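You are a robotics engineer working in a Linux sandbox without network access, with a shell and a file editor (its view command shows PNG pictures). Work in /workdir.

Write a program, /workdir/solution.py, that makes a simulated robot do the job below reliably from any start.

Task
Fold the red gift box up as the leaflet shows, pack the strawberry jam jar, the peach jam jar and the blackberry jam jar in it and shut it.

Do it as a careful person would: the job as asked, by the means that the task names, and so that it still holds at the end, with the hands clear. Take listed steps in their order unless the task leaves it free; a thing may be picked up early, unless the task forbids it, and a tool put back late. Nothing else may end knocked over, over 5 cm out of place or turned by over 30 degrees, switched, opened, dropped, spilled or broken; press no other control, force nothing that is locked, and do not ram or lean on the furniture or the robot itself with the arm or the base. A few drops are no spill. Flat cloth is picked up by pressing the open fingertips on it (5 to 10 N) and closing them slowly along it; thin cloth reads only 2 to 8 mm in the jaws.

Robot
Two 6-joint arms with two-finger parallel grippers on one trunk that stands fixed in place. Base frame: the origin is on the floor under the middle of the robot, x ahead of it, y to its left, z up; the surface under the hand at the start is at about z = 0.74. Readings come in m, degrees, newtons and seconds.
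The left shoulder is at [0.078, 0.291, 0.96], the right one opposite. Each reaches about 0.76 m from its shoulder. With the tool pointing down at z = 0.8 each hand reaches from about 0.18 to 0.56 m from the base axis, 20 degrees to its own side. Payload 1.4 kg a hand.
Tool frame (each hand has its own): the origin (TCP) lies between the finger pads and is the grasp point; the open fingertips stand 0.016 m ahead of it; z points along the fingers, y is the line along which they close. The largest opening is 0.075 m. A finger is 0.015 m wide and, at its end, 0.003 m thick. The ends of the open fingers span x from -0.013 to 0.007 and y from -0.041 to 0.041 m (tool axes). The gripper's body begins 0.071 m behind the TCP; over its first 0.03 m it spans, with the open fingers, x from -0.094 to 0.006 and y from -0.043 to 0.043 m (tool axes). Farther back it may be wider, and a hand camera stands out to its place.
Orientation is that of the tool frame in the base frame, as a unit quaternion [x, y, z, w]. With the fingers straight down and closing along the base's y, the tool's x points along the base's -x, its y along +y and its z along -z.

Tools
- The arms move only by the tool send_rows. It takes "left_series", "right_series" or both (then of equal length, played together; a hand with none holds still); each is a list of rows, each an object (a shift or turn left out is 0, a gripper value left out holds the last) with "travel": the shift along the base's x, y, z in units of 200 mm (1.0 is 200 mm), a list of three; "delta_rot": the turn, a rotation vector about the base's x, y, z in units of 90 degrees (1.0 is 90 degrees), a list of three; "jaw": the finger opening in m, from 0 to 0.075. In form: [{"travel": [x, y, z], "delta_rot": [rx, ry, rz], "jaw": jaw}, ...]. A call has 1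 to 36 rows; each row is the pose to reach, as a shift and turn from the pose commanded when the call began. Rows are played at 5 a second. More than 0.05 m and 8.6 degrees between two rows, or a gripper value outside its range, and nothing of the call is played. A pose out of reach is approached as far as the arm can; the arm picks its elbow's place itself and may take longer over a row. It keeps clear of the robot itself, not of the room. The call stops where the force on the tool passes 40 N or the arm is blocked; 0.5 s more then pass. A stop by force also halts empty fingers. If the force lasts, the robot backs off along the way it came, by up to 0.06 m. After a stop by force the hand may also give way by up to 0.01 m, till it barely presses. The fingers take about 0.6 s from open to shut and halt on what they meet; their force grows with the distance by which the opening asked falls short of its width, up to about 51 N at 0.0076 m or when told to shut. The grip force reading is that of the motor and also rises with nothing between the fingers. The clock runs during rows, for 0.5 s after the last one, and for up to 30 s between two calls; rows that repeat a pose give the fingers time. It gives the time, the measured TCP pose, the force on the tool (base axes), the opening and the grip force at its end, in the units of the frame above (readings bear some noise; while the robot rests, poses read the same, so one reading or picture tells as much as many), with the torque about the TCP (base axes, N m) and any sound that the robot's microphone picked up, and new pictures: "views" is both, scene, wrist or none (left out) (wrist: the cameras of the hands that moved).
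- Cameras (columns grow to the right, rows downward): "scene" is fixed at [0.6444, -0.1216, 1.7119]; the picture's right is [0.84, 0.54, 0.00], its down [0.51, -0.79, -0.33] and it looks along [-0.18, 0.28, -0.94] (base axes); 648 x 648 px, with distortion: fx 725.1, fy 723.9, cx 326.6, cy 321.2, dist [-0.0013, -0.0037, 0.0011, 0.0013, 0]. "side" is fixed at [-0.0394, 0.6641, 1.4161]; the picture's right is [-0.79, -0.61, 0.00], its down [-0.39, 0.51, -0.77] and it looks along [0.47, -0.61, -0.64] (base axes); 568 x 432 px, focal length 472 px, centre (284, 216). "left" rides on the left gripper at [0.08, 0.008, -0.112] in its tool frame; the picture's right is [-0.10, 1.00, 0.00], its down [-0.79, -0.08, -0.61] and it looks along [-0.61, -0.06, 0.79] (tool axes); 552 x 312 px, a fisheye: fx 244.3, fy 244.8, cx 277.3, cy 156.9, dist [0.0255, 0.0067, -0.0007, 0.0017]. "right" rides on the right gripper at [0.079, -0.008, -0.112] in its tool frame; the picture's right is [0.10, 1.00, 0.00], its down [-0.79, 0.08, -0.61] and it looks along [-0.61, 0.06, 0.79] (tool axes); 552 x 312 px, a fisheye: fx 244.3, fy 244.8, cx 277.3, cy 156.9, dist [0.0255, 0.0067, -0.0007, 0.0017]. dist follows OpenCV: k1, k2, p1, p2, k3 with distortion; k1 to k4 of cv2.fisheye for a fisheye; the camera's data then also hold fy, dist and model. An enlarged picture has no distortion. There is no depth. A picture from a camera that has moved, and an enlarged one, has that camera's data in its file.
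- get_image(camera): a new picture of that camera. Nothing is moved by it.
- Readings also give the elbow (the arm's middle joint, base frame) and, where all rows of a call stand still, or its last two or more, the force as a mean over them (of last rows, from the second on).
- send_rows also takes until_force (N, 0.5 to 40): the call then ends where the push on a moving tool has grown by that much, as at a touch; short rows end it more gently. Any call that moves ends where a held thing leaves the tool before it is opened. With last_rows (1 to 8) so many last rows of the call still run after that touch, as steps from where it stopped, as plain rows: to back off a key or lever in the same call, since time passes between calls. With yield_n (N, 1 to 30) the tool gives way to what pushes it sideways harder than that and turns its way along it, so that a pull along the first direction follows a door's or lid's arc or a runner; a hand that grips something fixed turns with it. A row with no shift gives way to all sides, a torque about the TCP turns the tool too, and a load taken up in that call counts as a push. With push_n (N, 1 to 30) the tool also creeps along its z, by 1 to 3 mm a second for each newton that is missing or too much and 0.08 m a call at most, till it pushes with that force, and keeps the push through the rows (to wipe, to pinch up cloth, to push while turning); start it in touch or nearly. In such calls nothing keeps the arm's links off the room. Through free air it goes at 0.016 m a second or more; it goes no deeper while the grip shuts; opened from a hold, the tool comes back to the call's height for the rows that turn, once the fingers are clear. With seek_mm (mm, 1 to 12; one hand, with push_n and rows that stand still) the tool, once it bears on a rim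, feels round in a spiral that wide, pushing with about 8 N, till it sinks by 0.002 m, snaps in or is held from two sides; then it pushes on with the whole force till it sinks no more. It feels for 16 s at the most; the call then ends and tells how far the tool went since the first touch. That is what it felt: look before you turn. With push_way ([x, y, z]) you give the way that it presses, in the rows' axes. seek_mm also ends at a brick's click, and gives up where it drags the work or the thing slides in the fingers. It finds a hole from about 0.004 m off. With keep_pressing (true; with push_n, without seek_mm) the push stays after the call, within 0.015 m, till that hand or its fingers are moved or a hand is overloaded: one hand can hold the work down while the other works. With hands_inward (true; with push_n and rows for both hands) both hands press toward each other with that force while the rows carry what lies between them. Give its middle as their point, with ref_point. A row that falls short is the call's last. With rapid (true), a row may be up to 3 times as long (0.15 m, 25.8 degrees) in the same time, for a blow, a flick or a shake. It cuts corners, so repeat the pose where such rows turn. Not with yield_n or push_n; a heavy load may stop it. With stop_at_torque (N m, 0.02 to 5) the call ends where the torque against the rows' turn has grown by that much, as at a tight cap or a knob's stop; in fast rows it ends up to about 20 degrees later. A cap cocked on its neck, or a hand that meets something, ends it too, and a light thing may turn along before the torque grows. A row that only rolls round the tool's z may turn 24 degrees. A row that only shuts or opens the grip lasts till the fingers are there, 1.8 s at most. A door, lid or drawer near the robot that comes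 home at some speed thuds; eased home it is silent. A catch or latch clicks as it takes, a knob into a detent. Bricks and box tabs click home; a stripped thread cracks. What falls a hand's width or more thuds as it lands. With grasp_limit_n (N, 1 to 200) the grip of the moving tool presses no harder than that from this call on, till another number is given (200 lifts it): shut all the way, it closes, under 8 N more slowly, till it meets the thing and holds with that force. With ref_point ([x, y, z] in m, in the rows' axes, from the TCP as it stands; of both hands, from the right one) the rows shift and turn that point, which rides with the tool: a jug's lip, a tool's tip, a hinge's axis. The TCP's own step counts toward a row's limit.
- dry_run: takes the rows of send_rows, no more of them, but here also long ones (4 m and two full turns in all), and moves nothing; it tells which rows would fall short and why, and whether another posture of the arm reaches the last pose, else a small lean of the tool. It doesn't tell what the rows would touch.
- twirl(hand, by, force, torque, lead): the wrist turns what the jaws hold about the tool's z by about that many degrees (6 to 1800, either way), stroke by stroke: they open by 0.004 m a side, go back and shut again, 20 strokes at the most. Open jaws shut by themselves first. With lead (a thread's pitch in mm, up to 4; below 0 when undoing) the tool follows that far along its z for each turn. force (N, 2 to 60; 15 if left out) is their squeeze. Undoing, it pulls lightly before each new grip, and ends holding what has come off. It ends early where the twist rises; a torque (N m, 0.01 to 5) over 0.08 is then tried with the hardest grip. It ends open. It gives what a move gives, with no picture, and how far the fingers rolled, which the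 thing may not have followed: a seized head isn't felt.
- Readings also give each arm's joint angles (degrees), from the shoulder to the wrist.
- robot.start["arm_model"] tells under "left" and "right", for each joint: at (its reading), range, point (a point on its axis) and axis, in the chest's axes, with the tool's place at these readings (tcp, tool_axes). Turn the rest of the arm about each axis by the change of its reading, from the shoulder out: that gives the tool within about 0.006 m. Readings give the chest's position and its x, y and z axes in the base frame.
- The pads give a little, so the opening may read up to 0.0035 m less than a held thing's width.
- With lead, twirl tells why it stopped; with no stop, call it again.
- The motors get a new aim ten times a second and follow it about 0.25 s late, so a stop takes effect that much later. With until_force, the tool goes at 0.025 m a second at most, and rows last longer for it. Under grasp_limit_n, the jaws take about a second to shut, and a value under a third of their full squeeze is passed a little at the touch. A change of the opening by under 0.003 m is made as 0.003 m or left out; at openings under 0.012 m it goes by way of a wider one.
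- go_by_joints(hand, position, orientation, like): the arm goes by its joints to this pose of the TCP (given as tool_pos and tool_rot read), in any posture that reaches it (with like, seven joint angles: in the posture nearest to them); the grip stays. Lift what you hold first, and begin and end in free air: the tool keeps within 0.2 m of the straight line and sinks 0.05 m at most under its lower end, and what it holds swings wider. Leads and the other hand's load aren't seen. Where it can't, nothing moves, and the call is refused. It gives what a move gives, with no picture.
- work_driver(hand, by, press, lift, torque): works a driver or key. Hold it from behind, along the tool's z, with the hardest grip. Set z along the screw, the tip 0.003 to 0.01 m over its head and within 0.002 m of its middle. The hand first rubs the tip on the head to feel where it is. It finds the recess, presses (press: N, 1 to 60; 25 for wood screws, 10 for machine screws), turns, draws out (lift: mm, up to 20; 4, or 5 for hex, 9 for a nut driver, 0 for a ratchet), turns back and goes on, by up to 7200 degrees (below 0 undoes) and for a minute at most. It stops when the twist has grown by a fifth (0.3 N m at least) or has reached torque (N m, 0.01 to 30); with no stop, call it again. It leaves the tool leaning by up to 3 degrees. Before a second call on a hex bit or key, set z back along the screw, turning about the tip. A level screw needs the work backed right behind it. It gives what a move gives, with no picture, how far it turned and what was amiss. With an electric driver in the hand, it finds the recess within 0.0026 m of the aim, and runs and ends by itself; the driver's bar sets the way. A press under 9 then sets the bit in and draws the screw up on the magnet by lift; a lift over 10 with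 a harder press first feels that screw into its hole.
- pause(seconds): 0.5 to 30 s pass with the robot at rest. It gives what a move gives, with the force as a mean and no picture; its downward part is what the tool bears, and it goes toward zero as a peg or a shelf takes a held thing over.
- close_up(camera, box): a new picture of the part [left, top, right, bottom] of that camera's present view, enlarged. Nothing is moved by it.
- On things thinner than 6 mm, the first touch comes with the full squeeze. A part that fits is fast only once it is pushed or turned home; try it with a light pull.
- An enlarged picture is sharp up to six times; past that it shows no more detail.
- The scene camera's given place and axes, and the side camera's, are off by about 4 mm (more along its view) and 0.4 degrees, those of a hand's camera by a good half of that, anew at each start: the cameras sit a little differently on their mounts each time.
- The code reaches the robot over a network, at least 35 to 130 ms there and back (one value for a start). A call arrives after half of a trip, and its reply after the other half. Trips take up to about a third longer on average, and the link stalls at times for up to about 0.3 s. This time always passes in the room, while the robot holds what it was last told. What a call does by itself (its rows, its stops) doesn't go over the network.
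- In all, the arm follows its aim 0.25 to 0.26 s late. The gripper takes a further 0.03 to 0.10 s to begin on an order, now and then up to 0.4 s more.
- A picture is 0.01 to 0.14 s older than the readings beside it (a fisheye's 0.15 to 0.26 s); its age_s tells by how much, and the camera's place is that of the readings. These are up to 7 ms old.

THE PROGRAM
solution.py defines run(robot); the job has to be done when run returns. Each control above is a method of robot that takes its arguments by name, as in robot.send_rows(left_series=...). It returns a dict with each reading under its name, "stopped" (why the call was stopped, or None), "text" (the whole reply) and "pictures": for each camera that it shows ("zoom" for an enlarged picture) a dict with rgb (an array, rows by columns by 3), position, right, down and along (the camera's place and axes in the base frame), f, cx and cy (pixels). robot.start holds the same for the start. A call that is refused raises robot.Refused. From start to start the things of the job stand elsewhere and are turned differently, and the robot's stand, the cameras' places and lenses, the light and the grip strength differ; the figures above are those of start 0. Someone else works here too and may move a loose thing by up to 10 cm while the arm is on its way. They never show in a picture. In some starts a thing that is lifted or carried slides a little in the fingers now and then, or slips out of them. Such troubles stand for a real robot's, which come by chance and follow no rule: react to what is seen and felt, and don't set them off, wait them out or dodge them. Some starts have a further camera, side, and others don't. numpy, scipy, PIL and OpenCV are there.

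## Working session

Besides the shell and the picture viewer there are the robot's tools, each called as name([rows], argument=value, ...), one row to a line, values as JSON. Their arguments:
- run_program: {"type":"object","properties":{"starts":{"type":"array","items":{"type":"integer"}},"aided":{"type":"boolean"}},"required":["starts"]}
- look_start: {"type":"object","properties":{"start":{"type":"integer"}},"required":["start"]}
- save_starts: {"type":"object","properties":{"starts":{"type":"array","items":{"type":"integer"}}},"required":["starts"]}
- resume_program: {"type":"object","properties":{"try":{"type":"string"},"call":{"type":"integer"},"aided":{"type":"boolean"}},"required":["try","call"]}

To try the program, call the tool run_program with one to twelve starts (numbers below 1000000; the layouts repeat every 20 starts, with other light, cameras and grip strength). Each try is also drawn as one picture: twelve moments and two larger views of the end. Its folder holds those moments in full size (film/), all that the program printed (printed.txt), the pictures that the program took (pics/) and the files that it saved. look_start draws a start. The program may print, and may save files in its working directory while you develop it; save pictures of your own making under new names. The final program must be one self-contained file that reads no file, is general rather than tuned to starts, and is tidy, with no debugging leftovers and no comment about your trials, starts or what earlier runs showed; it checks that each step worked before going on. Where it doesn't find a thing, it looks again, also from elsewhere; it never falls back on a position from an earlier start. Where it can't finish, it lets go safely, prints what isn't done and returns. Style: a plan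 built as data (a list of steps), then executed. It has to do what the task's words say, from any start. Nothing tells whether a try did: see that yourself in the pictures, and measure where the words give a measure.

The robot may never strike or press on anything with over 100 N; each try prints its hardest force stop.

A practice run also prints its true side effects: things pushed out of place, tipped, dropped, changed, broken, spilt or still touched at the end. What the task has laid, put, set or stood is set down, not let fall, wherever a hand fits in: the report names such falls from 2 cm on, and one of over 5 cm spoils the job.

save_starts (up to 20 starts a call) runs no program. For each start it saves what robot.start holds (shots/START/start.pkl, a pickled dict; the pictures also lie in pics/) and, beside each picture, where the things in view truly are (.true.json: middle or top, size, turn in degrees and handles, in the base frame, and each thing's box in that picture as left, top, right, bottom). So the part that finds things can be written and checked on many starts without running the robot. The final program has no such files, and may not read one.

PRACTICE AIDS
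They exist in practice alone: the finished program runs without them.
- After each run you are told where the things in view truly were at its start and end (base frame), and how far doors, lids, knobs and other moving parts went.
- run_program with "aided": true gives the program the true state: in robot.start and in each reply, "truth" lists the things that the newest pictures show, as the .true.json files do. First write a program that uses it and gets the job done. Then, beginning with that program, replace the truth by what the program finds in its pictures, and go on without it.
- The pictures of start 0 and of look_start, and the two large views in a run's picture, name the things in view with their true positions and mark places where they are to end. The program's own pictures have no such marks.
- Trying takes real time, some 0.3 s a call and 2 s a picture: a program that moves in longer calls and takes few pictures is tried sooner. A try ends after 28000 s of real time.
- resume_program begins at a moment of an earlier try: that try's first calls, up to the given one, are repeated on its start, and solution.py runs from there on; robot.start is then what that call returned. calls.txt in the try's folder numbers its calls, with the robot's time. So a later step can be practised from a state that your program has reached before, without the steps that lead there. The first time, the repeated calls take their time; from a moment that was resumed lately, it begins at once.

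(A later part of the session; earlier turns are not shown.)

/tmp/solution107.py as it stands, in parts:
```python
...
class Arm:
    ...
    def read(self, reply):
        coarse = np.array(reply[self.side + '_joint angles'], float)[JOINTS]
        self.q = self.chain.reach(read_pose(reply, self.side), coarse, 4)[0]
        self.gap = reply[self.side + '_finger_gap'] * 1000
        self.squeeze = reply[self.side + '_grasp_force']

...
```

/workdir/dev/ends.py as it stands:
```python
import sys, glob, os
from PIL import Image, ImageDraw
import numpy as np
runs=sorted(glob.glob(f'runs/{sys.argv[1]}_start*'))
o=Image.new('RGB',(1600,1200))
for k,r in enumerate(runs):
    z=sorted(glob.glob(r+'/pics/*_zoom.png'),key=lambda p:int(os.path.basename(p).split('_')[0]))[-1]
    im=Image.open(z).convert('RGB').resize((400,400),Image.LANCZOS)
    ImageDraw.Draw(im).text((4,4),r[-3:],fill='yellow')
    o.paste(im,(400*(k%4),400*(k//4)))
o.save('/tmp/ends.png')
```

run_program(starts=[336,337,338,339,340,341,342,343,344,345,346,347])

```text
start 336: the program ran to its end; ended at 1023 s after 533 calls; force stops 0; side effects: none; picture: runs/107_start336/film.png
truly, at the start (base frame, m): red gift box middle [0.472, 0.194, 0.741], turned -76.0 degrees; strawberry jam jar middle [0.463, -0.161, 0.761], turned -98.0 degrees; red gift box inside top [0.476, 0.195, 0.743], turned -76.0 degrees; peach jam jar middle [0.538, -0.172, 0.761], turned -98.0 degrees; blackberry jam jar middle [0.612, -0.182, 0.761], turned -98.0 degrees; red gift box front wall middle [0.399, 0.176, 0.741], turned to 0.0 degrees (shut 90.0, open 0.0); red gift box right front ear middle [0.426, 0.072, 0.741], turned to -0.0 degrees (shut 90.0, open 0.0); red gift box left front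 ear middle [0.375, 0.28, 0.741], turned to -0.0 degrees (shut 90.0, open 0.0); red gift box right outer wall middle [0.501, 0.077, 0.741], turned to -0.0 degrees (shut 90.0, open 0.0); red gift box left outer wall middle [0.444, 0.31, 0.741], turned to -0.0 degrees (shut 90.0, open 0.0); red gift box right wall top middle [0.509, 0.046, 0.741], turned to -0.0 degrees (shut 90.0, open 0.0); red gift box left wall top middle [0.436, 0.342, 0.741], turned to -0.0 degrees (shut 90.0, open 0.0); red gift box right inner wall middle [0.516, 0.015, 0.741], turned to -0.0 degrees (shut 90.0, open 0.0); red gift box back wall middle [0.546, 0.212, 0.741], turned to -0.0 degrees (shut 90.0, open 0.0); red gift box left inner wall middle [0.428, 0.372, 0.741], turned to -0.0 degrees (shut 90.0, open 0.0); red gift box right back ear middle [0.57, 0.107, 0.741], turned to 0.0 degrees (shut 90.0, open 0.0)
truly, at the end (base frame, m): red gift box middle [0.427, 0.131, 0.741], turned -79.0 degrees; strawberry jam jar middle [0.435, 0.081, 0.76], turned -44.0 degrees; red gift box inside top [0.431, 0.132, 0.743], turned -79.0 degrees; peach jam jar middle [0.426, 0.131, 0.76], turned -43.0 degrees; blackberry jam jar middle [0.42, 0.179, 0.76], turned -46.0 degrees; red gift box left wall top middle [0.41, 0.217, 0.8], turned to 82.1 degrees (shut 90.0, open 0.0); red gift box left front ear middle [0.384, 0.212, 0.769], turned to 89.4 degrees (shut 90.0, open 0.0); red gift box left outer wall middle [0.41, 0.221, 0.771], turned to 89.6 degrees (shut 90.0, open 0.0); red gift box left inner wall middle [0.411, 0.214, 0.772], turned to 97.1 degrees (shut 90.0, open 0.0); red gift box left lid wing middle [0.414, 0.21, 0.776], turned to 90.3 degrees (shut 90.0, open 0.0); red gift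 box left back ear middle [0.436, 0.222, 0.768], turned to 89.4 degrees (shut 90.0, open 0.0)
truly, parts that move: red gift box front wall turns from 90 (shut) to 0 (open) degrees: 0 at the start, 0 to 152.3 on the way, 89.1 at the end; red gift box right front ear turns from 90 (shut) to 0 (open) degrees: -0 at the start, -38 to 172 on the way, 89.4 at the end; red gift box left front ear turns from 90 (shut) to 0 (open) degrees: -0 at the start, -38 to 172 on the way, 89.4 at the end; red gift box right outer wall turns from 90 (shut) to 0 (open) degrees: -0 at the start, -0.2 to 90.5 on the way, 89.6 at the end; red gift box left outer wall turns from 90 (shut) to 0 (open) degrees: -0 at the start, -1.8 to 90.7 on the way, 89.6 at the end; red gift box right wall top turns from 90 (shut) to 0 (open) degrees: -0 at the start, -1.4 to 99.3 on the way, 82.6 at the end; red gift box left wall top turns from 90 (shut) to 0 (open) degrees: -0 at the start, -1.4 to 98.1 on the way, 82.1 at the end; red gift box right inner wall turns from 90 (shut) to 0 (open) degrees: -0 at the start, -0 to 110.9 on the way, 96.6 at the end
The box is folded, packed and shut.

start 337: the program ran to its end; ended at 1181 s after 639 calls; force stops 0; side effects: none; picture: runs/107_start337/film.png
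truly, at the start (base frame, m): red gift box middle [0.286, 0.102, 0.741], turned -108.0 degrees; strawberry jam jar middle [0.226, -0.198, 0.761], turned -96.0 degrees; red gift box inside top [0.29, 0.101, 0.743], turned -108.0 degrees; peach jam jar middle [0.3, -0.206, 0.761], turned -96.0 degrees; blackberry jam jar middle [0.375, -0.215, 0.761], turned -96.0 degrees; tasting jar tray middle [0.3, -0.206, 0.746], turned -96.0 degrees; red gift box right inner wall middle [0.23, -0.073, 0.741], turned to -0.0 degrees (shut 90.0, open 0.0); red gift box front wall middle [0.214, 0.125, 0.741], turned to 0.0 degrees (shut 90.0, open 0.0); red gift box right lid wing middle [0.398, -0.039, 0.741], turned to 0.0 degrees (shut 90.0, open 0.0); red gift box right back ear middle [0.324, -0.023, 0.741], turned to 0.0 degrees (shut 90.0, open 0.0); red gift box right wall top middle [0.24, -0.043, 0.741], turned to -0.0 degrees (shut 90.0, open 0.0); red gift box right front ear middle [0.183, 0.022, 0.741], turned to -0.0 degrees (shut 90.0, open 0.0); red gift box right outer wall middle [0.249, -0.012, 0.741], turned to -0.0 degrees (shut 90.0, open 0.0); red gift box back wall middle [0.358, 0.079, 0.741], turned to -0.0 degrees (shut 90.0, open 0.0); red gift box left front ear middle [0.248, 0.227, 0.741], turned to -0.0 degrees (shut 90.0, open 0.0); red gift box left outer wall middle [0.322, 0.217, 0.741], turned to -0.0 degrees (shut 90.0, open 0.0)
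truly, at the end (base frame, m): red gift box middle [0.542, 0.213, 0.741], turned -71.0 degrees; strawberry jam jar middle [0.548, 0.166, 0.76], turned -75.0 degrees; red gift box inside top [0.545, 0.215, 0.743], turned -71.0 degrees; peach jam jar middle [0.532, 0.211, 0.76], turned -43.0 degrees; blackberry jam jar middle [0.514, 0.261, 0.76], turned -31.0 degrees; washing basket middle [0.55, -0.51, 0.79], turned -90.0 degrees; green t-shirt middle [0.553, -0.501, 0.776], its own corners (two of the hem, then the upper outer ends) [[0.474, -0.505, 0.745], [0.546, -0.497, 0.745], [0.602, -0.599, 0.745], [0.498, -0.424, 0.745]], the middle of its top edge [0.637, -0.524, 0.749], 20% lying open; red gift box left lid wing middle [0.523, 0.29, 0.83], turned to 92.8 degrees (shut 90.0, open 0.0); red gift box left wall top middle [0.513, 0.296, 0.8], turned to 81.0 degrees (shut 90.0, open 0.0); red gift box left front ear middle [0.488, 0.288, 0.769], turned to 89.4 degrees (shut 90.0, open 0.0); tasting jar tray middle [0.3, -0.206, 0.746], turned -96.0 degrees; red gift box left outer wall middle [0.512, 0.299, 0.771], turned to 89.6 degrees (shut 90.0, open 0.0); red gift box left inner wall middle [0.515, 0.293, 0.772], turned to 98.2 degrees (shut 90.0, open 0.0); red gift box left back ear middle [0.538, 0.305, 0.769], turned to 89.4 degrees (shut 90.0, open 0.0)
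truly, parts that move: red gift box right inner wall turns from 90 (shut) to 0 (open) degrees: -0 at the start, -0 to 109.9 on the way, 96.3 at the end; red gift box front wall turns from 90 (shut) to 0 (open) degrees: 0 at the start, -0.1 to 152 on the way, 89.7 at the end; red gift box right lid wing turns from 90 (shut) to 0 (open) degrees: 0 at the start, 0 to 172 on the way, 92.5 at the end; red gift box right back ear turns from 90 (shut) to 0 (open) degrees: 0 at the start, -5.3 to 165.5 on the way, 89.4 at the end; red gift box right wall top turns from 90 (shut) to 0 (open) degrees: -0 at the start, -2.1 to 98.8 on the way, 83 at the end; red gift box right front ear turns from 90 (shut) to 0 (open) degrees: -0 at the start, -36.3 to 172 on the way, 89.4 at the end; red gift box right outer wall turns from 90 (shut) to 0 (open) degrees: -0 at the start, -0.1 to 90.5 on the way, 89.6 at the end; red gift box back wall turns from 90 (shut) to 0 (open) degrees: -0 at the start, -0.1 to 138.6 on the way, 90.6 at the end
Could not tuck the lid in: something is in the way of the lid.
Could not tuck the lid in: the box is not as it was left.
Could not move the box to where the hands can work on it: the left fingers shut to 0.0 mm.
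Could not move the box to where the hands can work on it: the left fingers shut to 0.0 mm.
Could not tuck the lid in: out of the right arm's reach.
Could not move the box to where the hands can work on it: the right fingers shut to 0.0 mm.
Could not move the box to where the hands can work on it: the left fingers shut to 0.0 mm.
Not done: tuck the lid in; press the lid home; take the hands away and check the box.

start 338: the program ran to its end; ended at 969 s after 501 calls; force stops 0; side effects: none; picture: runs/107_start338/film.png
truly, at the start (base frame, m): red gift box middle [0.41, 0.24, 0.741], turned -96.0 degrees; strawberry jam jar middle [0.346, -0.077, 0.761], turned -101.0 degrees; red gift box inside top [0.414, 0.239, 0.743], turned -96.0 degrees; peach jam jar middle [0.419, -0.091, 0.761], turned -101.0 degrees; blackberry jam jar middle [0.493, -0.105, 0.761], turned -101.0 degrees; red gift box right front ear middle [0.325, 0.141, 0.741], turned to -0.0 degrees (shut 90.0, open 0.0); red gift box front wall middle [0.335, 0.248, 0.741], turned to 0.0 degrees (shut 90.0, open 0.0); red gift box right outer wall middle [0.397, 0.12, 0.741], turned to -0.0 degrees (shut 90.0, open 0.0); red gift box right wall top middle [0.394, 0.088, 0.741], turned to -0.0 degrees (shut 90.0, open 0.0); red gift box right inner wall middle [0.391, 0.057, 0.741], turned to -0.0 degrees (shut 90.0, open 0.0); red gift box left front ear middle [0.348, 0.354, 0.741], turned to -0.0 degrees (shut 90.0, open 0.0); red gift box right back ear middle [0.472, 0.125, 0.741], turned to 0.0 degrees (shut 90.0, open 0.0); red gift box back wall middle [0.485, 0.232, 0.741], turned to -0.0 degrees (shut 90.0, open 0.0); red gift box left outer wall middle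 [0.423, 0.359, 0.741], turned to -0.0 degrees (shut 90.0, open 0.0); red gift box left wall top middle [0.426, 0.391, 0.741], turned to -0.0 degrees (shut 90.0, open 0.0); red gift box left back ear middle [0.495, 0.339, 0.741], turned to 0.0 degrees (shut 90.0, open 0.0)
truly, at the end (base frame, m): red gift box middle [0.417, 0.141, 0.741], turned -79.0 degrees; strawberry jam jar middle [0.424, 0.093, 0.76], turned -49.0 degrees; red gift box inside top [0.421, 0.142, 0.743], turned -79.0 degrees; peach jam jar middle [0.416, 0.143, 0.76], turned -75.0 degrees; blackberry jam jar middle [0.409, 0.188, 0.76], turned -45.0 degrees; red gift box left wall top middle [0.4, 0.228, 0.8], turned to 81.3 degrees (shut 90.0, open 0.0); red gift box left front ear middle [0.374, 0.222, 0.769], turned to 89.4 degrees (shut 90.0, open 0.0); red gift box left outer wall middle [0.4, 0.231, 0.771], turned to 89.6 degrees (shut 90.0, open 0.0); red gift box left inner wall middle [0.401, 0.224, 0.772], turned to 97.9 degrees (shut 90.0, open 0.0); red gift box left lid wing middle [0.404, 0.22, 0.776], turned to 90.1 degrees (shut 90.0, open 0.0); red gift box left back ear middle [0.426, 0.232, 0.768], turned to 89.4 degrees (shut 90.0, open 0.0)
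truly, parts that move: red gift box right front ear turns from 90 (shut) to 0 (open) degrees: -0 at the start, -37.9 to 172 on the way, 89.4 at the end; red gift box front wall turns from 90 (shut) to 0 (open) degrees: 0 at the start, 0 to 152.8 on the way, 89.1 at the end; red gift box right outer wall turns from 90 (shut) to 0 (open) degrees: -0 at the start, -0.1 to 90.6 on the way, 89.6 at the end; red gift box right wall top turns from 90 (shut) to 0 (open) degrees: -0 at the start, -2 to 98.6 on the way, 81.7 at the end; red gift box right inner wall turns from 90 (shut) to 0 (open) degrees: -0 at the start, -0 to 111.4 on the way, 97.5 at the end; red gift box left front ear turns from 90 (shut) to 0 (open) degrees: -0 at the start, -37.9 to 172 on the way, 89.4 at the end; red gift box right back ear turns from 90 (shut) to 0 (open) degrees: 0 at the start, -4 to 167.1 on the way, 89.4 at the end; red gift box back wall turns from 90 (shut) to 0 (open) degrees: -0 at the start, -0.2 to 137.8 on the way, 91.3 at the end
The box is folded, packed and shut.

start 339: the program ran to its end; ended at 1042 s after 517 calls; force stops 0; side effects: none; picture: runs/107_start339/film.png
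truly, at the start (base frame, m): red gift box middle [0.416, 0.233, 0.741], turned -115.0 degrees; strawberry jam jar middle [0.359, -0.157, 0.761], turned -82.0 degrees; red gift box inside top [0.42, 0.232, 0.743], turned -115.0 degrees; peach jam jar middle [0.433, -0.147, 0.761], turned -82.0 degrees; blackberry jam jar middle [0.507, -0.136, 0.761], turned -82.0 degrees; red gift box right front ear middle [0.304, 0.167, 0.741], turned to -0.0 degrees (shut 90.0, open 0.0); red gift box right outer wall middle [0.366, 0.124, 0.741], turned to -0.0 degrees (shut 90.0, open 0.0); red gift box right wall top middle [0.353, 0.095, 0.741], turned to -0.0 degrees (shut 90.0, open 0.0); red gift box front wall middle [0.348, 0.265, 0.741], turned to 0.0 degrees (shut 90.0, open 0.0); red gift box right inner wall middle [0.34, 0.066, 0.741], turned to -0.0 degrees (shut 90.0, open 0.0); red gift box right back ear middle [0.439, 0.105, 0.741], turned to 0.0 degrees (shut 90.0, open 0.0); red gift box back wall middle [0.485, 0.202, 0.741], turned to -0.0 degrees (shut 90.0, open 0.0); red gift box right lid wing middle [0.51, 0.08, 0.741], turned to 0.0 degrees (shut 90.0, open 0.0); red gift box left front ear middle [0.394, 0.362, 0.741], turned to -0.0 degrees (shut 90.0, open 0.0); red gift box lid middle [0.552, 0.171, 0.741], turned to -0.0 degrees (shut 90.0, open 0.0); red gift box left outer wall middle [0.466, 0.342, 0.741], turned to -0.0 degrees (shut 90.0, open 0.0)
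truly, at the end (base frame, m): red gift box middle [0.416, 0.158, 0.741], turned -79.0 degrees; strawberry jam jar middle [0.424, 0.112, 0.76], turned -28.0 degrees; red gift box inside top [0.42, 0.158, 0.743], turned -79.0 degrees; peach jam jar middle [0.416, 0.159, 0.76], turned -27.0 degrees; blackberry jam jar middle [0.409, 0.204, 0.76], turned -26.0 degrees; red gift box left wall top middle [0.4, 0.244, 0.8], turned to 82.1 degrees (shut 90.0, open 0.0); red gift box left front ear middle [0.374, 0.239, 0.769], turned to 89.4 degrees (shut 90.0, open 0.0); red gift box left outer wall middle [0.4, 0.247, 0.771], turned to 89.6 degrees (shut 90.0, open 0.0); red gift box left inner wall middle [0.401, 0.24, 0.772], turned to 97.2 degrees (shut 90.0, open 0.0); red gift box left lid wing middle [0.403, 0.235, 0.776], turned to 92.8 degrees (shut 90.0, open 0.0); red gift box left back ear middle [0.426, 0.248, 0.768], turned to 89.4 degrees (shut 90.0, open 0.0)
truly, parts that move: red gift box right front ear turns from 90 (shut) to 0 (open) degrees: -0 at the start, -39.3 to 172 on the way, 89.4 at the end; red gift box right outer wall turns from 90 (shut) to 0 (open) degrees: -0 at the start, -0.2 to 90.6 on the way, 89.6 at the end; red gift box right wall top turns from 90 (shut) to 0 (open) degrees: -0 at the start, -2.1 to 99.3 on the way, 82.5 at the end; red gift box front wall turns from 90 (shut) to 0 (open) degrees: 0 at the start, 0 to 152.7 on the way, 89.1 at the end; red gift box right inner wall turns from 90 (shut) to 0 (open) degrees: -0 at the start, -0 to 111.4 on the way, 96.7 at the end; red gift box right back ear turns from 90 (shut) to 0 (open) degrees: 0 at the start, -5.3 to 165.3 on the way, 89.4 at the end; red gift box back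 wall turns from 90 (shut) to 0 (open) degrees: -0 at the start, -0.2 to 138.9 on the way, 91.3 at the end; red gift box right lid wing turns from 90 (shut) to 0 (open) degrees: 0 at the start, -1.4 to 172 on the way, 93.4 at the end
The box is folded, packed and shut.

start 340: the program ran to its end; ended at 917 s after 486 calls; force stops 0; side effects: none; picture: runs/107_start340/film.png
truly, at the start (base frame, m): red gift box middle [0.411, 0.134, 0.741], turned -24.0 degrees; strawberry jam jar middle [0.351, -0.158, 0.761], turned -77.0 degrees; red gift box inside top [0.413, 0.138, 0.743], turned -24.0 degrees; peach jam jar middle [0.424, -0.141, 0.761], turned -77.0 degrees; blackberry jam jar middle [0.497, -0.125, 0.761], turned -77.0 degrees; red gift box left front ear middle [0.283, 0.111, 0.741], turned to -0.0 degrees (shut 90.0, open 0.0); red gift box front wall middle [0.38, 0.066, 0.741], turned to 0.0 degrees (shut 90.0, open 0.0); red gift box left outer wall middle [0.301, 0.183, 0.741], turned to -0.0 degrees (shut 90.0, open 0.0); red gift box left wall top middle [0.272, 0.197, 0.741], turned to -0.0 degrees (shut 90.0, open 0.0); tasting jar tray middle [0.424, -0.141, 0.746], turned -77.0 degrees; red gift box left inner wall middle [0.243, 0.21, 0.741], turned to -0.0 degrees (shut 90.0, open 0.0); red gift box left back ear middle [0.343, 0.246, 0.741], turned to 0.0 degrees (shut 90.0, open 0.0); red gift box back wall middle [0.442, 0.203, 0.741], turned to -0.0 degrees (shut 90.0, open 0.0); red gift box right front ear middle [0.479, 0.023, 0.741], turned to -0.0 degrees (shut 90.0, open 0.0); red gift box right outer wall middle [0.52, 0.085, 0.741], turned to -0.0 degrees (shut 90.0, open 0.0); red gift box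 left lid wing middle [0.381, 0.311, 0.741], turned to 0.0 degrees (shut 90.0, open 0.0)
truly, at the end (base frame, m): red gift box middle [0.428, 0.131, 0.741], turned -79.0 degrees; strawberry jam jar middle [0.436, 0.088, 0.76], turned -24.0 degrees; red gift box inside top [0.432, 0.132, 0.743], turned -79.0 degrees; red gift box left wall top middle [0.411, 0.217, 0.8], turned to 82.4 degrees (shut 90.0, open 0.0); red gift box left front ear middle [0.385, 0.212, 0.769], turned to 89.4 degrees (shut 90.0, open 0.0); red gift box left outer wall middle [0.411, 0.22, 0.771], turned to 89.6 degrees (shut 90.0, open 0.0); red gift box left inner wall middle [0.412, 0.213, 0.772], turned to 96.8 degrees (shut 90.0, open 0.0); red gift box left lid wing middle [0.415, 0.209, 0.776], turned to 89.7 degrees (shut 90.0, open 0.0); red gift box left back ear middle [0.437, 0.222, 0.768], turned to 89.4 degrees (shut 90.0, open 0.0)
truly, parts that move: red gift box left front ear turns from 90 (shut) to 0 (open) degrees: -0 at the start, -39.2 to 172 on the way, 89.4 at the end; red gift box front wall turns from 90 (shut) to 0 (open) degrees: 0 at the start, -0.1 to 153.5 on the way, 89.1 at the end; red gift box left outer wall turns from 90 (shut) to 0 (open) degrees: -0 at the start, -0.2 to 90.7 on the way, 89.6 at the end; red gift box left wall top turns from 90 (shut) to 0 (open) degrees: -0 at the start, -1.6 to 98.5 on the way, 82.4 at the end; red gift box left inner wall turns from 90 (shut) to 0 (open) degrees: -0 at the start, -0 to 110.6 on the way, 96.8 at the end; red gift box left back ear turns from 90 (shut) to 0 (open) degrees: 0 at the start, -1.2 to 168.8 on the way, 89.4 at the end; red gift box back wall turns from 90 (shut) to 0 (open) degrees: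 -0 at the start, -0.1 to 138.8 on the way, 91.3 at the end; red gift box right front ear turns from 90 (shut) to 0 (open) degrees: -0 at the start, -39.2 to 172 on the way, 89.4 at the end
The box is folded, packed and shut.

start 341: the program ran to its end; ended at 1010 s after 524 calls; force stops 0; side effects: none; picture: runs/107_start341/film.png
truly, at the start (base frame, m): red gift box middle [0.367, 0.307, 0.741], turned -71.0 degrees; strawberry jam jar middle [0.284, -0.089, 0.761], turned -83.0 degrees; red gift box inside top [0.371, 0.308, 0.743], turned -71.0 degrees; peach jam jar middle [0.358, -0.079, 0.761], turned -83.0 degrees; blackberry jam jar middle [0.432, -0.069, 0.761], turned -83.0 degrees; red gift box back wall middle [0.438, 0.332, 0.741], turned to -0.0 degrees (shut 90.0, open 0.0); red gift box front wall middle [0.296, 0.282, 0.741], turned to 0.0 degrees (shut 90.0, open 0.0); tasting jar tray middle [0.358, -0.079, 0.746], turned -83.0 degrees; red gift box right outer wall middle [0.407, 0.194, 0.741], turned to -0.0 degrees (shut 90.0, open 0.0); red gift box right back ear middle [0.473, 0.23, 0.741], turned to 0.0 degrees (shut 90.0, open 0.0); red gift box right front ear middle [0.333, 0.181, 0.741], turned to -0.0 degrees (shut 90.0, open 0.0); red gift box left outer wall middle [0.327, 0.42, 0.741], turned to -0.0 degrees (shut 90.0, open 0.0); red gift box left back ear middle [0.401, 0.433, 0.741], turned to 0.0 degrees (shut 90.0, open 0.0); red gift box right wall top middle [0.418, 0.163, 0.741], turned to -0.0 degrees (shut 90.0, open 0.0); red gift box left front ear middle [0.261, 0.383, 0.741], turned to -0.0 degrees (shut 90.0, open 0.0); red gift box lid middle [0.508, 0.357, 0.741], turned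 to -0.0 degrees (shut 90.0, open 0.0)
truly, at the end (base frame, m): red gift box middle [0.425, 0.16, 0.741], turned -79.0 degrees; strawberry jam jar middle [0.435, 0.113, 0.76], turned -45.0 degrees; red gift box inside top [0.429, 0.161, 0.743], turned -79.0 degrees; peach jam jar middle [0.427, 0.16, 0.76], turned -30.0 degrees; blackberry jam jar middle [0.416, 0.209, 0.76], turned -71.0 degrees; red gift box left wall top middle [0.409, 0.246, 0.8], turned to 82.1 degrees (shut 90.0, open 0.0); red gift box left front ear middle [0.383, 0.241, 0.769], turned to 89.4 degrees (shut 90.0, open 0.0); red gift box left outer wall middle [0.409, 0.249, 0.771], turned to 89.6 degrees (shut 90.0, open 0.0); red gift box left inner wall middle [0.41, 0.242, 0.772], turned to 97.1 degrees (shut 90.0, open 0.0); red gift box left lid wing middle [0.412, 0.238, 0.776], turned to 90.2 degrees (shut 90.0, open 0.0); red gift box left back ear middle [0.434, 0.251, 0.768], turned to 89.4 degrees (shut 90.0, open 0.0)
truly, parts that move: red gift box back wall turns from 90 (shut) to 0 (open) degrees: -0 at the start, -0.1 to 138.9 on the way, 91.3 at the end; red gift box front wall turns from 90 (shut) to 0 (open) degrees: 0 at the start, -0.1 to 153.3 on the way, 89.1 at the end; red gift box right outer wall turns from 90 (shut) to 0 (open) degrees: -0 at the start, -0.2 to 90.6 on the way, 89.6 at the end; red gift box right back ear turns from 90 (shut) to 0 (open) degrees: 0 at the start, -5.4 to 167.9 on the way, 89.4 at the end; red gift box right front ear turns from 90 (shut) to 0 (open) degrees: -0 at the start, -39.2 to 172 on the way, 89.4 at the end; red gift box left outer wall turns from 90 (shut) to 0 (open) degrees: -0 at the start, -0.2 to 90.7 on the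 way, 89.6 at the end; red gift box left back ear turns from 90 (shut) to 0 (open) degrees: 0 at the start, -1.2 to 166.6 on the way, 89.4 at the end; red gift box right wall top turns from 90 (shut) to 0 (open) degrees: -0 at the start, -1.7 to 98.9 on the way, 82 at the end
The box is folded, packed and shut.

start 342: the program ran to its end; ended at 989 s after 508 calls; force stops 0; side effects: none; picture: runs/107_start342/film.png
truly, at the start (base frame, m): red gift box middle [0.44, 0.172, 0.741], turned -67.0 degrees; strawberry jam jar middle [0.418, -0.182, 0.761], turned -86.0 degrees; red gift box inside top [0.444, 0.174, 0.743], turned -67.0 degrees; peach jam jar middle [0.493, -0.178, 0.761], turned -86.0 degrees; blackberry jam jar middle [0.568, -0.173, 0.761], turned -86.0 degrees; red gift box front wall middle [0.371, 0.143, 0.741], turned to 0.0 degrees (shut 90.0, open 0.0); red gift box left front ear middle [0.33, 0.243, 0.741], turned to -0.0 degrees (shut 90.0, open 0.0); red gift box left outer wall middle [0.393, 0.283, 0.741], turned to -0.0 degrees (shut 90.0, open 0.0); red gift box left wall top middle [0.381, 0.313, 0.741], turned to -0.0 degrees (shut 90.0, open 0.0); red gift box right front ear middle [0.414, 0.045, 0.741], turned to -0.0 degrees (shut 90.0, open 0.0); red gift box left inner wall middle [0.368, 0.342, 0.741], turned to -0.0 degrees (shut 90.0, open 0.0); red gift box back wall middle [0.51, 0.202, 0.741], turned to -0.0 degrees (shut 90.0, open 0.0); red gift box left back ear middle [0.466, 0.3, 0.741], turned to 0.0 degrees (shut 90.0, open 0.0); red gift box right outer wall middle [0.487, 0.062, 0.741], turned to -0.0 degrees (shut 90.0, open 0.0); red gift box right wall top middle [0.5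, 0.032, 0.741], turned to -0.0 degrees (shut 90.0, open 0.0); red gift box right back ear middle [0.55, 0.102, 0.741], turned to 0.0 degrees (shut 90.0, open 0.0)
truly, at the end (base frame, m): red gift box middle [0.422, 0.152, 0.741], turned -79.0 degrees; red gift box inside top [0.426, 0.152, 0.743], turned -79.0 degrees; peach jam jar middle [0.422, 0.153, 0.76], turned -30.0 degrees; blackberry jam jar middle [0.415, 0.196, 0.76], turned -31.0 degrees; red gift box left wall top middle [0.406, 0.238, 0.8], turned to 82.3 degrees (shut 90.0, open 0.0); red gift box left front ear middle [0.38, 0.233, 0.769], turned to 89.4 degrees (shut 90.0, open 0.0); red gift box left outer wall middle [0.405, 0.241, 0.771], turned to 89.6 degrees (shut 90.0, open 0.0); red gift box left inner wall middle [0.407, 0.234, 0.772], turned to 96.9 degrees (shut 90.0, open 0.0); red gift box left lid wing middle [0.409, 0.229, 0.776], turned to 92.4 degrees (shut 90.0, open 0.0); red gift box left back ear middle [0.431, 0.243, 0.768], turned to 89.4 degrees (shut 90.0, open 0.0)
truly, parts that move: red gift box front wall turns from 90 (shut) to 0 (open) degrees: 0 at the start, -0.1 to 152.7 on the way, 89.1 at the end; red gift box left front ear turns from 90 (shut) to 0 (open) degrees: -0 at the start, -37.3 to 172 on the way, 89.4 at the end; red gift box left outer wall turns from 90 (shut) to 0 (open) degrees: -0 at the start, -0.4 to 90.7 on the way, 89.6 at the end; red gift box left wall top turns from 90 (shut) to 0 (open) degrees: -0 at the start, -1.4 to 97.4 on the way, 82.3 at the end; red gift box right front ear turns from 90 (shut) to 0 (open) degrees: -0 at the start, -37.3 to 172 on the way, 89.4 at the end; red gift box left inner wall turns from 90 (shut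) to 0 (open) degrees: -0 at the start, -0 to 110.4 on the way, 96.9 at the end; red gift box back wall turns from 90 (shut) to 0 (open) degrees: -0 at the start, -0.2 to 138.7 on the way, 91.3 at the end; red gift box left back ear turns from 90 (shut) to 0 (open) degrees: 0 at the start, -1 to 166.6 on the way, 89.4 at the end
The box is folded, packed and shut.

start 343: the program ran to its end; ended at 1083 s after 579 calls; force stops 0; side effects: none; picture: runs/107_start343/film.png
truly, at the start (base frame, m): red gift box middle [0.404, 0.246, 0.741], turned -96.0 degrees; strawberry jam jar middle [0.33, -0.213, 0.761], turned -90.0 degrees; red gift box inside top [0.408, 0.246, 0.743], turned -96.0 degrees; peach jam jar middle [0.405, -0.214, 0.761], turned -90.0 degrees; blackberry jam jar middle [0.48, -0.215, 0.761], turned -90.0 degrees; red gift box right front ear middle [0.319, 0.147, 0.741], turned to -0.0 degrees (shut 90.0, open 0.0); red gift box front wall middle [0.329, 0.254, 0.741], turned to 0.0 degrees (shut 90.0, open 0.0); red gift box right outer wall middle [0.391, 0.127, 0.741], turned to -0.0 degrees (shut 90.0, open 0.0); red gift box right wall top middle [0.387, 0.095, 0.741], turned to -0.0 degrees (shut 90.0, open 0.0); red gift box right inner wall middle [0.384, 0.064, 0.741], turned to -0.0 degrees (shut 90.0, open 0.0); red gift box right back ear middle [0.466, 0.131, 0.741], turned to 0.0 degrees (shut 90.0, open 0.0); red gift box back wall middle [0.479, 0.238, 0.741], turned to -0.0 degrees (shut 90.0, open 0.0); red gift box left front ear middle [0.342, 0.361, 0.741], turned to -0.0 degrees (shut 90.0, open 0.0); red gift box left outer wall middle [0.417, 0.366, 0.741], turned to -0.0 degrees (shut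 90.0, open 0.0); red gift box left back ear middle [0.489, 0.345, 0.741], turned to 0.0 degrees (shut 90.0, open 0.0); red gift box right lid wing middle [0.541, 0.13, 0.741], turned to 0.0 degrees (shut 90.0, open 0.0)
truly, at the end (base frame, m): red gift box middle [0.407, 0.151, 0.741], turned -79.0 degrees; red gift box inside top [0.411, 0.151, 0.743], turned -79.0 degrees; peach jam jar middle [0.406, 0.151, 0.76], turned -36.0 degrees; blackberry jam jar middle [0.398, 0.196, 0.76], turned -31.0 degrees; red gift box left wall top middle [0.39, 0.237, 0.8], turned to 79.1 degrees (shut 90.0, open 0.0); red gift box left front ear middle [0.364, 0.231, 0.769], turned to 89.4 degrees (shut 90.0, open 0.0); red gift box left outer wall middle [0.39, 0.24, 0.771], turned to 89.6 degrees (shut 90.0, open 0.0); red gift box left inner wall middle [0.391, 0.233, 0.773], turned to 100.1 degrees (shut 90.0, open 0.0); red gift box left lid wing middle [0.394, 0.228, 0.776], turned to 92.5 degrees (shut 90.0, open 0.0); red gift box left back ear middle [0.416, 0.242, 0.768], turned to 89.4 degrees (shut 90.0, open 0.0); tasting jar tray middle [0.405, -0.214, 0.746], turned -90.0 degrees
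truly, parts that move: red gift box right front ear turns from 90 (shut) to 0 (open) degrees: -0 at the start, -41 to 172 on the way, 89.4 at the end; red gift box front wall turns from 90 (shut) to 0 (open) degrees: 0 at the start, 0 to 153.1 on the way, 89.1 at the end; red gift box right outer wall turns from 90 (shut) to 0 (open) degrees: -0 at the start, -0.2 to 90.5 on the way, 89.6 at the end; red gift box right wall top turns from 90 (shut) to 0 (open) degrees: -0 at the start, -1.9 to 99 on the way, 82.1 at the end; red gift box right inner wall turns from 90 (shut) to 0 (open) degrees: -0 at the start, -0 to 105.1 on the way, 97.1 at the end; red gift box right back ear turns from 90 (shut) to 0 (open) degrees: 0 at the start, -5 to 168.2 on the way, 89.4 at the end; red gift box back wall turns from 90 (shut) to 0 (open) degrees: -0 at the start, -0.2 to 138.6 on the way, 91.3 at the end; red gift box left front ear turns from 90 (shut) to 0 (open) degrees: -0 at the start, -41 to 172 on the way, 89.4 at the end
The box is folded, packed and shut.

start 344: the program ran to its end; ended at 958 s after 502 calls; force stops 0; side effects: none; picture: runs/107_start344/film.png
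truly, at the start (base frame, m): red gift box middle [0.374, 0.302, 0.741], turned -106.0 degrees; strawberry jam jar middle [0.367, -0.11, 0.761], turned -78.0 degrees; red gift box inside top [0.378, 0.301, 0.743], turned -106.0 degrees; peach jam jar middle [0.44, -0.095, 0.761], turned -78.0 degrees; blackberry jam jar middle [0.514, -0.08, 0.761], turned -78.0 degrees; red gift box right outer wall middle [0.342, 0.186, 0.741], turned to -0.0 degrees (shut 90.0, open 0.0); red gift box right front ear middle [0.274, 0.218, 0.741], turned to -0.0 degrees (shut 90.0, open 0.0); red gift box right wall top middle [0.333, 0.155, 0.741], turned to -0.0 degrees (shut 90.0, open 0.0); red gift box right inner wall middle [0.324, 0.125, 0.741], turned to -0.0 degrees (shut 90.0, open 0.0); red gift box right back ear middle [0.416, 0.178, 0.741], turned to 0.0 degrees (shut 90.0, open 0.0); red gift box front wall middle [0.301, 0.322, 0.741], turned to 0.0 degrees (shut 90.0, open 0.0); red gift box back wall middle [0.447, 0.281, 0.741], turned to -0.0 degrees (shut 90.0, open 0.0); red gift box right lid wing middle [0.49, 0.165, 0.741], turned to 0.0 degrees (shut 90.0, open 0.0); red gift box lid middle [0.518, 0.262, 0.741], turned to -0.0 degrees (shut 90.0, open 0.0); red gift box left front ear middle [0.331, 0.425, 0.741], turned to -0.0 degrees (shut 90.0, open 0.0); red gift box left outer wall middle [0.406, 0.417, 0.741], turned to -0.0 degrees (shut 90.0, open 0.0)
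truly, at the end (base frame, m): red gift box middle [0.422, 0.159, 0.741], turned -80.0 degrees; strawberry jam jar middle [0.43, 0.113, 0.76], turned -25.0 degrees; red gift box inside top [0.426, 0.159, 0.743], turned -80.0 degrees; peach jam jar middle [0.424, 0.162, 0.76], turned -52.0 degrees; blackberry jam jar middle [0.414, 0.206, 0.76], turned -23.0 degrees; red gift box left wall top middle [0.406, 0.245, 0.8], turned to 79.3 degrees (shut 90.0, open 0.0); red gift box left front ear middle [0.38, 0.24, 0.769], turned to 89.4 degrees (shut 90.0, open 0.0); red gift box left outer wall middle [0.406, 0.248, 0.771], turned to 89.6 degrees (shut 90.0, open 0.0); red gift box left inner wall middle [0.407, 0.241, 0.773], turned to 99.8 degrees (shut 90.0, open 0.0); red gift box left lid wing middle [0.409, 0.237, 0.776], turned to 89.0 degrees (shut 90.0, open 0.0); red gift box left back ear middle [0.432, 0.249, 0.768], turned to 89.4 degrees (shut 90.0, open 0.0)
truly, parts that move: red gift box right outer wall turns from 90 (shut) to 0 (open) degrees: -0 at the start, -0.2 to 90.6 on the way, 89.6 at the end; red gift box right front ear turns from 90 (shut) to 0 (open) degrees: -0 at the start, -34.2 to 172 on the way, 89.4 at the end; red gift box right wall top turns from 90 (shut) to 0 (open) degrees: -0 at the start, -1.6 to 99 on the way, 81.8 at the end; red gift box right inner wall turns from 90 (shut) to 0 (open) degrees: -0 at the start, -0 to 115.7 on the way, 97.4 at the end; red gift box right back ear turns from 90 (shut) to 0 (open) degrees: 0 at the start, -3.9 to 166.5 on the way, 89.4 at the end; red gift box front wall turns from 90 (shut) to 0 (open) degrees: 0 at the start, 0 to 151.4 on the way, 89.1 at the end; red gift box back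 wall turns from 90 (shut) to 0 (open) degrees: -0 at the start, -0.1 to 137.7 on the way, 91.3 at the end; red gift box right lid wing turns from 90 (shut) to 0 (open) degrees: 0 at the start, -1.5 to 172 on the way, 89 at the end
The box is folded, packed and shut.

start 345: the program ran to its end; ended at 947 s after 503 calls; force stops 0; side effects: none; picture: runs/107_start345/film.png
truly, at the start (base frame, m): red gift box middle [0.366, 0.132, 0.741], turned -64.0 degrees; strawberry jam jar middle [0.297, -0.133, 0.761], turned -98.0 degrees; red gift box inside top [0.37, 0.133, 0.743], turned -64.0 degrees; peach jam jar middle [0.371, -0.143, 0.761], turned -98.0 degrees; blackberry jam jar middle [0.445, -0.153, 0.761], turned -98.0 degrees; red gift box front wall middle [0.298, 0.099, 0.741], turned to 0.0 degrees (shut 90.0, open 0.0); red gift box left front ear middle [0.253, 0.197, 0.741], turned to -0.0 degrees (shut 90.0, open 0.0); red gift box right front ear middle [0.346, 0.003, 0.741], turned to -0.0 degrees (shut 90.0, open 0.0); tasting jar tray middle [0.371, -0.143, 0.746], turned -98.0 degrees; red gift box left outer wall middle [0.314, 0.24, 0.741], turned to -0.0 degrees (shut 90.0, open 0.0); red gift box back wall middle [0.434, 0.164, 0.741], turned to -0.0 degrees (shut 90.0, open 0.0); red gift box right outer wall middle [0.418, 0.023, 0.741], turned to -0.0 degrees (shut 90.0, open 0.0); red gift box left wall top middle [0.3, 0.269, 0.741], turned to -0.0 degrees (shut 90.0, open 0.0); red gift box left back ear middle [0.386, 0.261, 0.741], turned to 0.0 degrees (shut 90.0, open 0.0); red gift box right wall top middle [0.432, -0.006, 0.741], turned to -0.0 degrees (shut 90.0, open 0.0); red gift box right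 back ear middle [0.479, 0.067, 0.741], turned to 0.0 degrees (shut 90.0, open 0.0)
truly, at the end (base frame, m): red gift box middle [0.415, 0.144, 0.741], turned -81.0 degrees; strawberry jam jar middle [0.423, 0.096, 0.76], turned -47.0 degrees; red gift box inside top [0.419, 0.144, 0.743], turned -81.0 degrees; peach jam jar middle [0.415, 0.143, 0.76], turned -44.0 degrees; blackberry jam jar middle [0.407, 0.189, 0.76], turned -45.0 degrees; red gift box left wall top middle [0.401, 0.23, 0.8], turned to 80.3 degrees (shut 90.0, open 0.0); red gift box left front ear middle [0.374, 0.226, 0.769], turned to 89.4 degrees (shut 90.0, open 0.0); red gift box left outer wall middle [0.4, 0.233, 0.771], turned to 89.6 degrees (shut 90.0, open 0.0); red gift box left inner wall middle [0.401, 0.226, 0.772], turned to 98.9 degrees (shut 90.0, open 0.0); red gift box left lid wing middle [0.403, 0.223, 0.776], turned to 89.0 degrees (shut 90.0, open 0.0); red gift box left back ear middle [0.426, 0.234, 0.768], turned to 89.4 degrees (shut 90.0, open 0.0); washing basket middle [0.6, -0.41, 0.79], turned -90.0 degrees; green t-shirt middle [0.603, -0.401, 0.776], its own corners (two of the hem, then the upper outer ends) [[0.524, -0.405, 0.745], [0.596, -0.397, 0.745], [0.652, -0.499, 0.745], [0.548, -0.324, 0.745]], the middle of its top edge [0.687, -0.424, 0.749], 20% lying open
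truly, parts that move: red gift box front wall turns from 90 (shut) to 0 (open) degrees: 0 at the start, 0 to 152.6 on the way, 89.1 at the end; red gift box left front ear turns from 90 (shut) to 0 (open) degrees: -0 at the start, -38.8 to 172 on the way, 89.4 at the end; red gift box right front ear turns from 90 (shut) to 0 (open) degrees: -0 at the start, -38.8 to 172 on the way, 89.4 at the end; red gift box left outer wall turns from 90 (shut) to 0 (open) degrees: -0 at the start, -0.2 to 90.5 on the way, 89.6 at the end; red gift box back wall turns from 90 (shut) to 0 (open) degrees: -0 at the start, -0.1 to 137.9 on the way, 91.3 at the end; red gift box right outer wall turns from 90 (shut) to 0 (open) degrees: -0 at the start, -0.2 to 90.6 on the way, 89.6 at the end; red gift box left wall top turns from 90 (shut) to 0 (open) degrees: -0 at the start, -1.5 to 97.8 on the way, 80.3 at the end; red gift box left back ear turns from 90 (shut) to 0 (open) degrees: 0 at the start, -1.2 to 166.3 on the way, 89.4 at the end
The box is folded, packed and shut.

start 346: the program ran to its end; ended at 967 s after 495 calls; force stops 0; side effects: none; picture: runs/107_start346/film.png
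truly, at the start (base frame, m): red gift box middle [0.411, 0.183, 0.741], turned -36.0 degrees; strawberry jam jar middle [0.396, -0.1, 0.761], turned -83.0 degrees; red gift box inside top [0.413, 0.186, 0.743], turned -36.0 degrees; peach jam jar middle [0.47, -0.091, 0.761], turned -83.0 degrees; blackberry jam jar middle [0.545, -0.083, 0.761], turned -83.0 degrees; red gift box left front ear middle [0.28, 0.187, 0.741], turned to -0.0 degrees (shut 90.0, open 0.0); red gift box left outer wall middle [0.314, 0.254, 0.741], turned to -0.0 degrees (shut 90.0, open 0.0); red gift box front wall middle [0.366, 0.122, 0.741], turned to 0.0 degrees (shut 90.0, open 0.0); red gift box left wall top middle [0.288, 0.273, 0.741], turned to -0.0 degrees (shut 90.0, open 0.0); red gift box left inner wall middle [0.263, 0.292, 0.741], turned to -0.0 degrees (shut 90.0, open 0.0); red gift box left back ear middle [0.368, 0.306, 0.741], turned to 0.0 degrees (shut 90.0, open 0.0); tasting jar tray middle [0.47, -0.091, 0.746], turned -83.0 degrees; red gift box back wall middle [0.456, 0.244, 0.741], turned to -0.0 degrees (shut 90.0, open 0.0); red gift box right front ear middle [0.453, 0.059, 0.741], turned to -0.0 degrees (shut 90.0, open 0.0); red gift box right outer wall middle [0.507, 0.111, 0.741], turned to -0.0 degrees (shut 90.0, open 0.0); red gift box left lid wing middle [0.418, 0.362, 0.741], turned to 0.0 degrees (shut 90.0, open 0.0)
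truly, at the end (base frame, m): red gift box middle [0.402, 0.129, 0.741], turned -81.0 degrees; red gift box inside top [0.406, 0.13, 0.743], turned -81.0 degrees; peach jam jar middle [0.403, 0.131, 0.76], turned -32.0 degrees; blackberry jam jar middle [0.397, 0.179, 0.76], turned -31.0 degrees; red gift box left wall top middle [0.388, 0.216, 0.8], turned to 81.3 degrees (shut 90.0, open 0.0); red gift box left front ear middle [0.361, 0.212, 0.769], turned to 89.4 degrees (shut 90.0, open 0.0); red gift box left outer wall middle [0.387, 0.219, 0.771], turned to 89.6 degrees (shut 90.0, open 0.0); red gift box left inner wall middle [0.389, 0.212, 0.772], turned to 97.9 degrees (shut 90.0, open 0.0); red gift box left lid wing middle [0.391, 0.209, 0.776], turned to 89.0 degrees (shut 90.0, open 0.0); red gift box left back ear middle [0.413, 0.22, 0.768], turned to 89.4 degrees (shut 90.0, open 0.0)
truly, parts that move: red gift box left front ear turns from 90 (shut) to 0 (open) degrees: -0 at the start, -38.8 to 172 on the way, 89.4 at the end; red gift box left outer wall turns from 90 (shut) to 0 (open) degrees: -0 at the start, -0.5 to 90.6 on the way, 89.6 at the end; red gift box front wall turns from 90 (shut) to 0 (open) degrees: 0 at the start, 0 to 153.1 on the way, 89.1 at the end; red gift box left wall top turns from 90 (shut) to 0 (open) degrees: -0 at the start, -1.5 to 98.8 on the way, 81.3 at the end; red gift box left inner wall turns from 90 (shut) to 0 (open) degrees: -0 at the start, -0 to 110.7 on the way, 97.9 at the end; red gift box left back ear turns from 90 (shut) to 0 (open) degrees: 0 at the start, -1.3 to 170.8 on the way, 89.4 at the end; red gift box back wall turns from 90 (shut) to 0 (open) degrees: -0 at the start, -0.2 to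 137.8 on the way, 91.3 at the end; red gift box right front ear turns from 90 (shut) to 0 (open) degrees: -0 at the start, -38.8 to 172 on the way, 89.4 at the end
The box is folded, packed and shut.

start 347: the program ran to its end; ended at 987 s after 519 calls; force stops 0; side effects: none; picture: runs/107_start347/film.png
truly, at the start (base frame, m): red gift box middle [0.313, 0.168, 0.741], turned -142.0 degrees; strawberry jam jar middle [0.318, -0.261, 0.761], turned -91.0 degrees; red gift box inside top [0.315, 0.165, 0.743], turned -142.0 degrees; peach jam jar middle [0.393, -0.263, 0.761], turned -91.0 degrees; blackberry jam jar middle [0.468, -0.264, 0.761], turned -91.0 degrees; red gift box back wall middle [0.359, 0.108, 0.741], turned to -0.0 degrees (shut 90.0, open 0.0); red gift box right back ear middle [0.273, 0.044, 0.741], turned to 0.0 degrees (shut 90.0, open 0.0); red gift box right outer wall middle [0.218, 0.095, 0.741], turned to -0.0 degrees (shut 90.0, open 0.0); red gift box lid middle [0.404, 0.05, 0.741], turned to -0.0 degrees (shut 90.0, open 0.0); red gift box right lid wing middle [0.325, -0.011, 0.741], turned to 0.0 degrees (shut 90.0, open 0.0); red gift box right wall top middle [0.192, 0.075, 0.741], turned to -0.0 degrees (shut 90.0, open 0.0); red gift box front wall middle [0.267, 0.227, 0.741], turned to 0.0 degrees (shut 90.0, open 0.0); red gift box right front ear middle [0.183, 0.161, 0.741], turned to -0.0 degrees (shut 90.0, open 0.0); red gift box right inner wall middle [0.168, 0.056, 0.741], turned to -0.0 degrees (shut 90.0, open 0.0); red gift box left back ear middle [0.443, 0.175, 0.741], turned to 0.0 degrees (shut 90.0, open 0.0); red gift box tuck flap middle [0.447, -0.006, 0.741],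 turned to -0.0 degrees (shut 90.0, open 0.0)
truly, at the end (base frame, m): red gift box middle [0.41, 0.142, 0.741], turned -79.0 degrees; strawberry jam jar middle [0.42, 0.096, 0.76], turned -37.0 degrees; red gift box inside top [0.414, 0.143, 0.743], turned -79.0 degrees; peach jam jar middle [0.409, 0.143, 0.76], turned -37.0 degrees; blackberry jam jar middle [0.402, 0.188, 0.76], turned -37.0 degrees; red gift box left wall top middle [0.394, 0.228, 0.8], turned to 81.3 degrees (shut 90.0, open 0.0); tasting jar tray middle [0.393, -0.263, 0.746], turned -91.0 degrees; red gift box left front ear middle [0.367, 0.223, 0.769], turned to 89.4 degrees (shut 90.0, open 0.0); red gift box left outer wall middle [0.393, 0.231, 0.771], turned to 89.6 degrees (shut 90.0, open 0.0); red gift box left inner wall middle [0.394, 0.224, 0.772], turned to 97.9 degrees (shut 90.0, open 0.0); red gift box left lid wing middle [0.397, 0.22, 0.776], turned to 90.2 degrees (shut 90.0, open 0.0); red gift box left back ear middle [0.419, 0.233, 0.768], turned to 89.4 degrees (shut 90.0, open 0.0); washing basket middle [0.6, -0.51, 0.79], turned -90.0 degrees; green t-shirt middle [0.603, -0.501, 0.776], its own corners (two of the hem, then the upper outer ends) [[0.524, -0.505, 0.745], [0.596, -0.497, 0.745], [0.652, -0.599, 0.745], [0.548, -0.424, 0.745]], the middle of its top edge [0.687, -0.524, 0.749], 20% lying open
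truly, parts that move: red gift box back wall turns from 90 (shut) to 0 (open) degrees: -0 at the start, -0.1 to 138.7 on the way, 91.3 at the end; red gift box right back ear turns from 90 (shut) to 0 (open) degrees: 0 at the start, -5.1 to 163.6 on the way, 89.4 at the end; red gift box right outer wall turns from 90 (shut) to 0 (open) degrees: -0 at the start, -0.2 to 90.6 on the way, 89.6 at the end; red gift box lid turns from 90 (shut) to 0 (open) degrees: -0 at the start, -0.1 to 91.5 on the way, 91.5 at the end; red gift box right lid wing turns from 90 (shut) to 0 (open) degrees: 0 at the start, 0 to 172 on the way, 92.6 at the end; red gift box right wall top turns from 90 (shut) to 0 (open) degrees: -0 at the start, -1.7 to 99.2 on the way, 82.9 at the end; red gift box front wall turns from 90 (shut) to 0 (open) degrees: 0 at the start, -0.1 to 152.9 on the way, 89.1 at the end; red gift box right front ear turns from 90 (shut) to 0 (open) degrees: -0 at the start, -39.6 to 172 on the way, 89.4 at the end
The box is folded, packed and shut.
```

```bash
cd /workdir && cmp solution.py /tmp/solution107.py && echo same; wc -l solution.py; python -c "import ast;ast.parse(open('solution.py').read());print('parses')"; grep -nE "open\(|truth|imwrite|\.save\(|pickle" solution.py | head; timeout 60 python dev/ends.py 107; ls -la /tmp/ends.png
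```

```text
same
2455 solution.py
parses
-rw-r--r-- 1 agent agent 2532571 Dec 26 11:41 /tmp/ends.png
```

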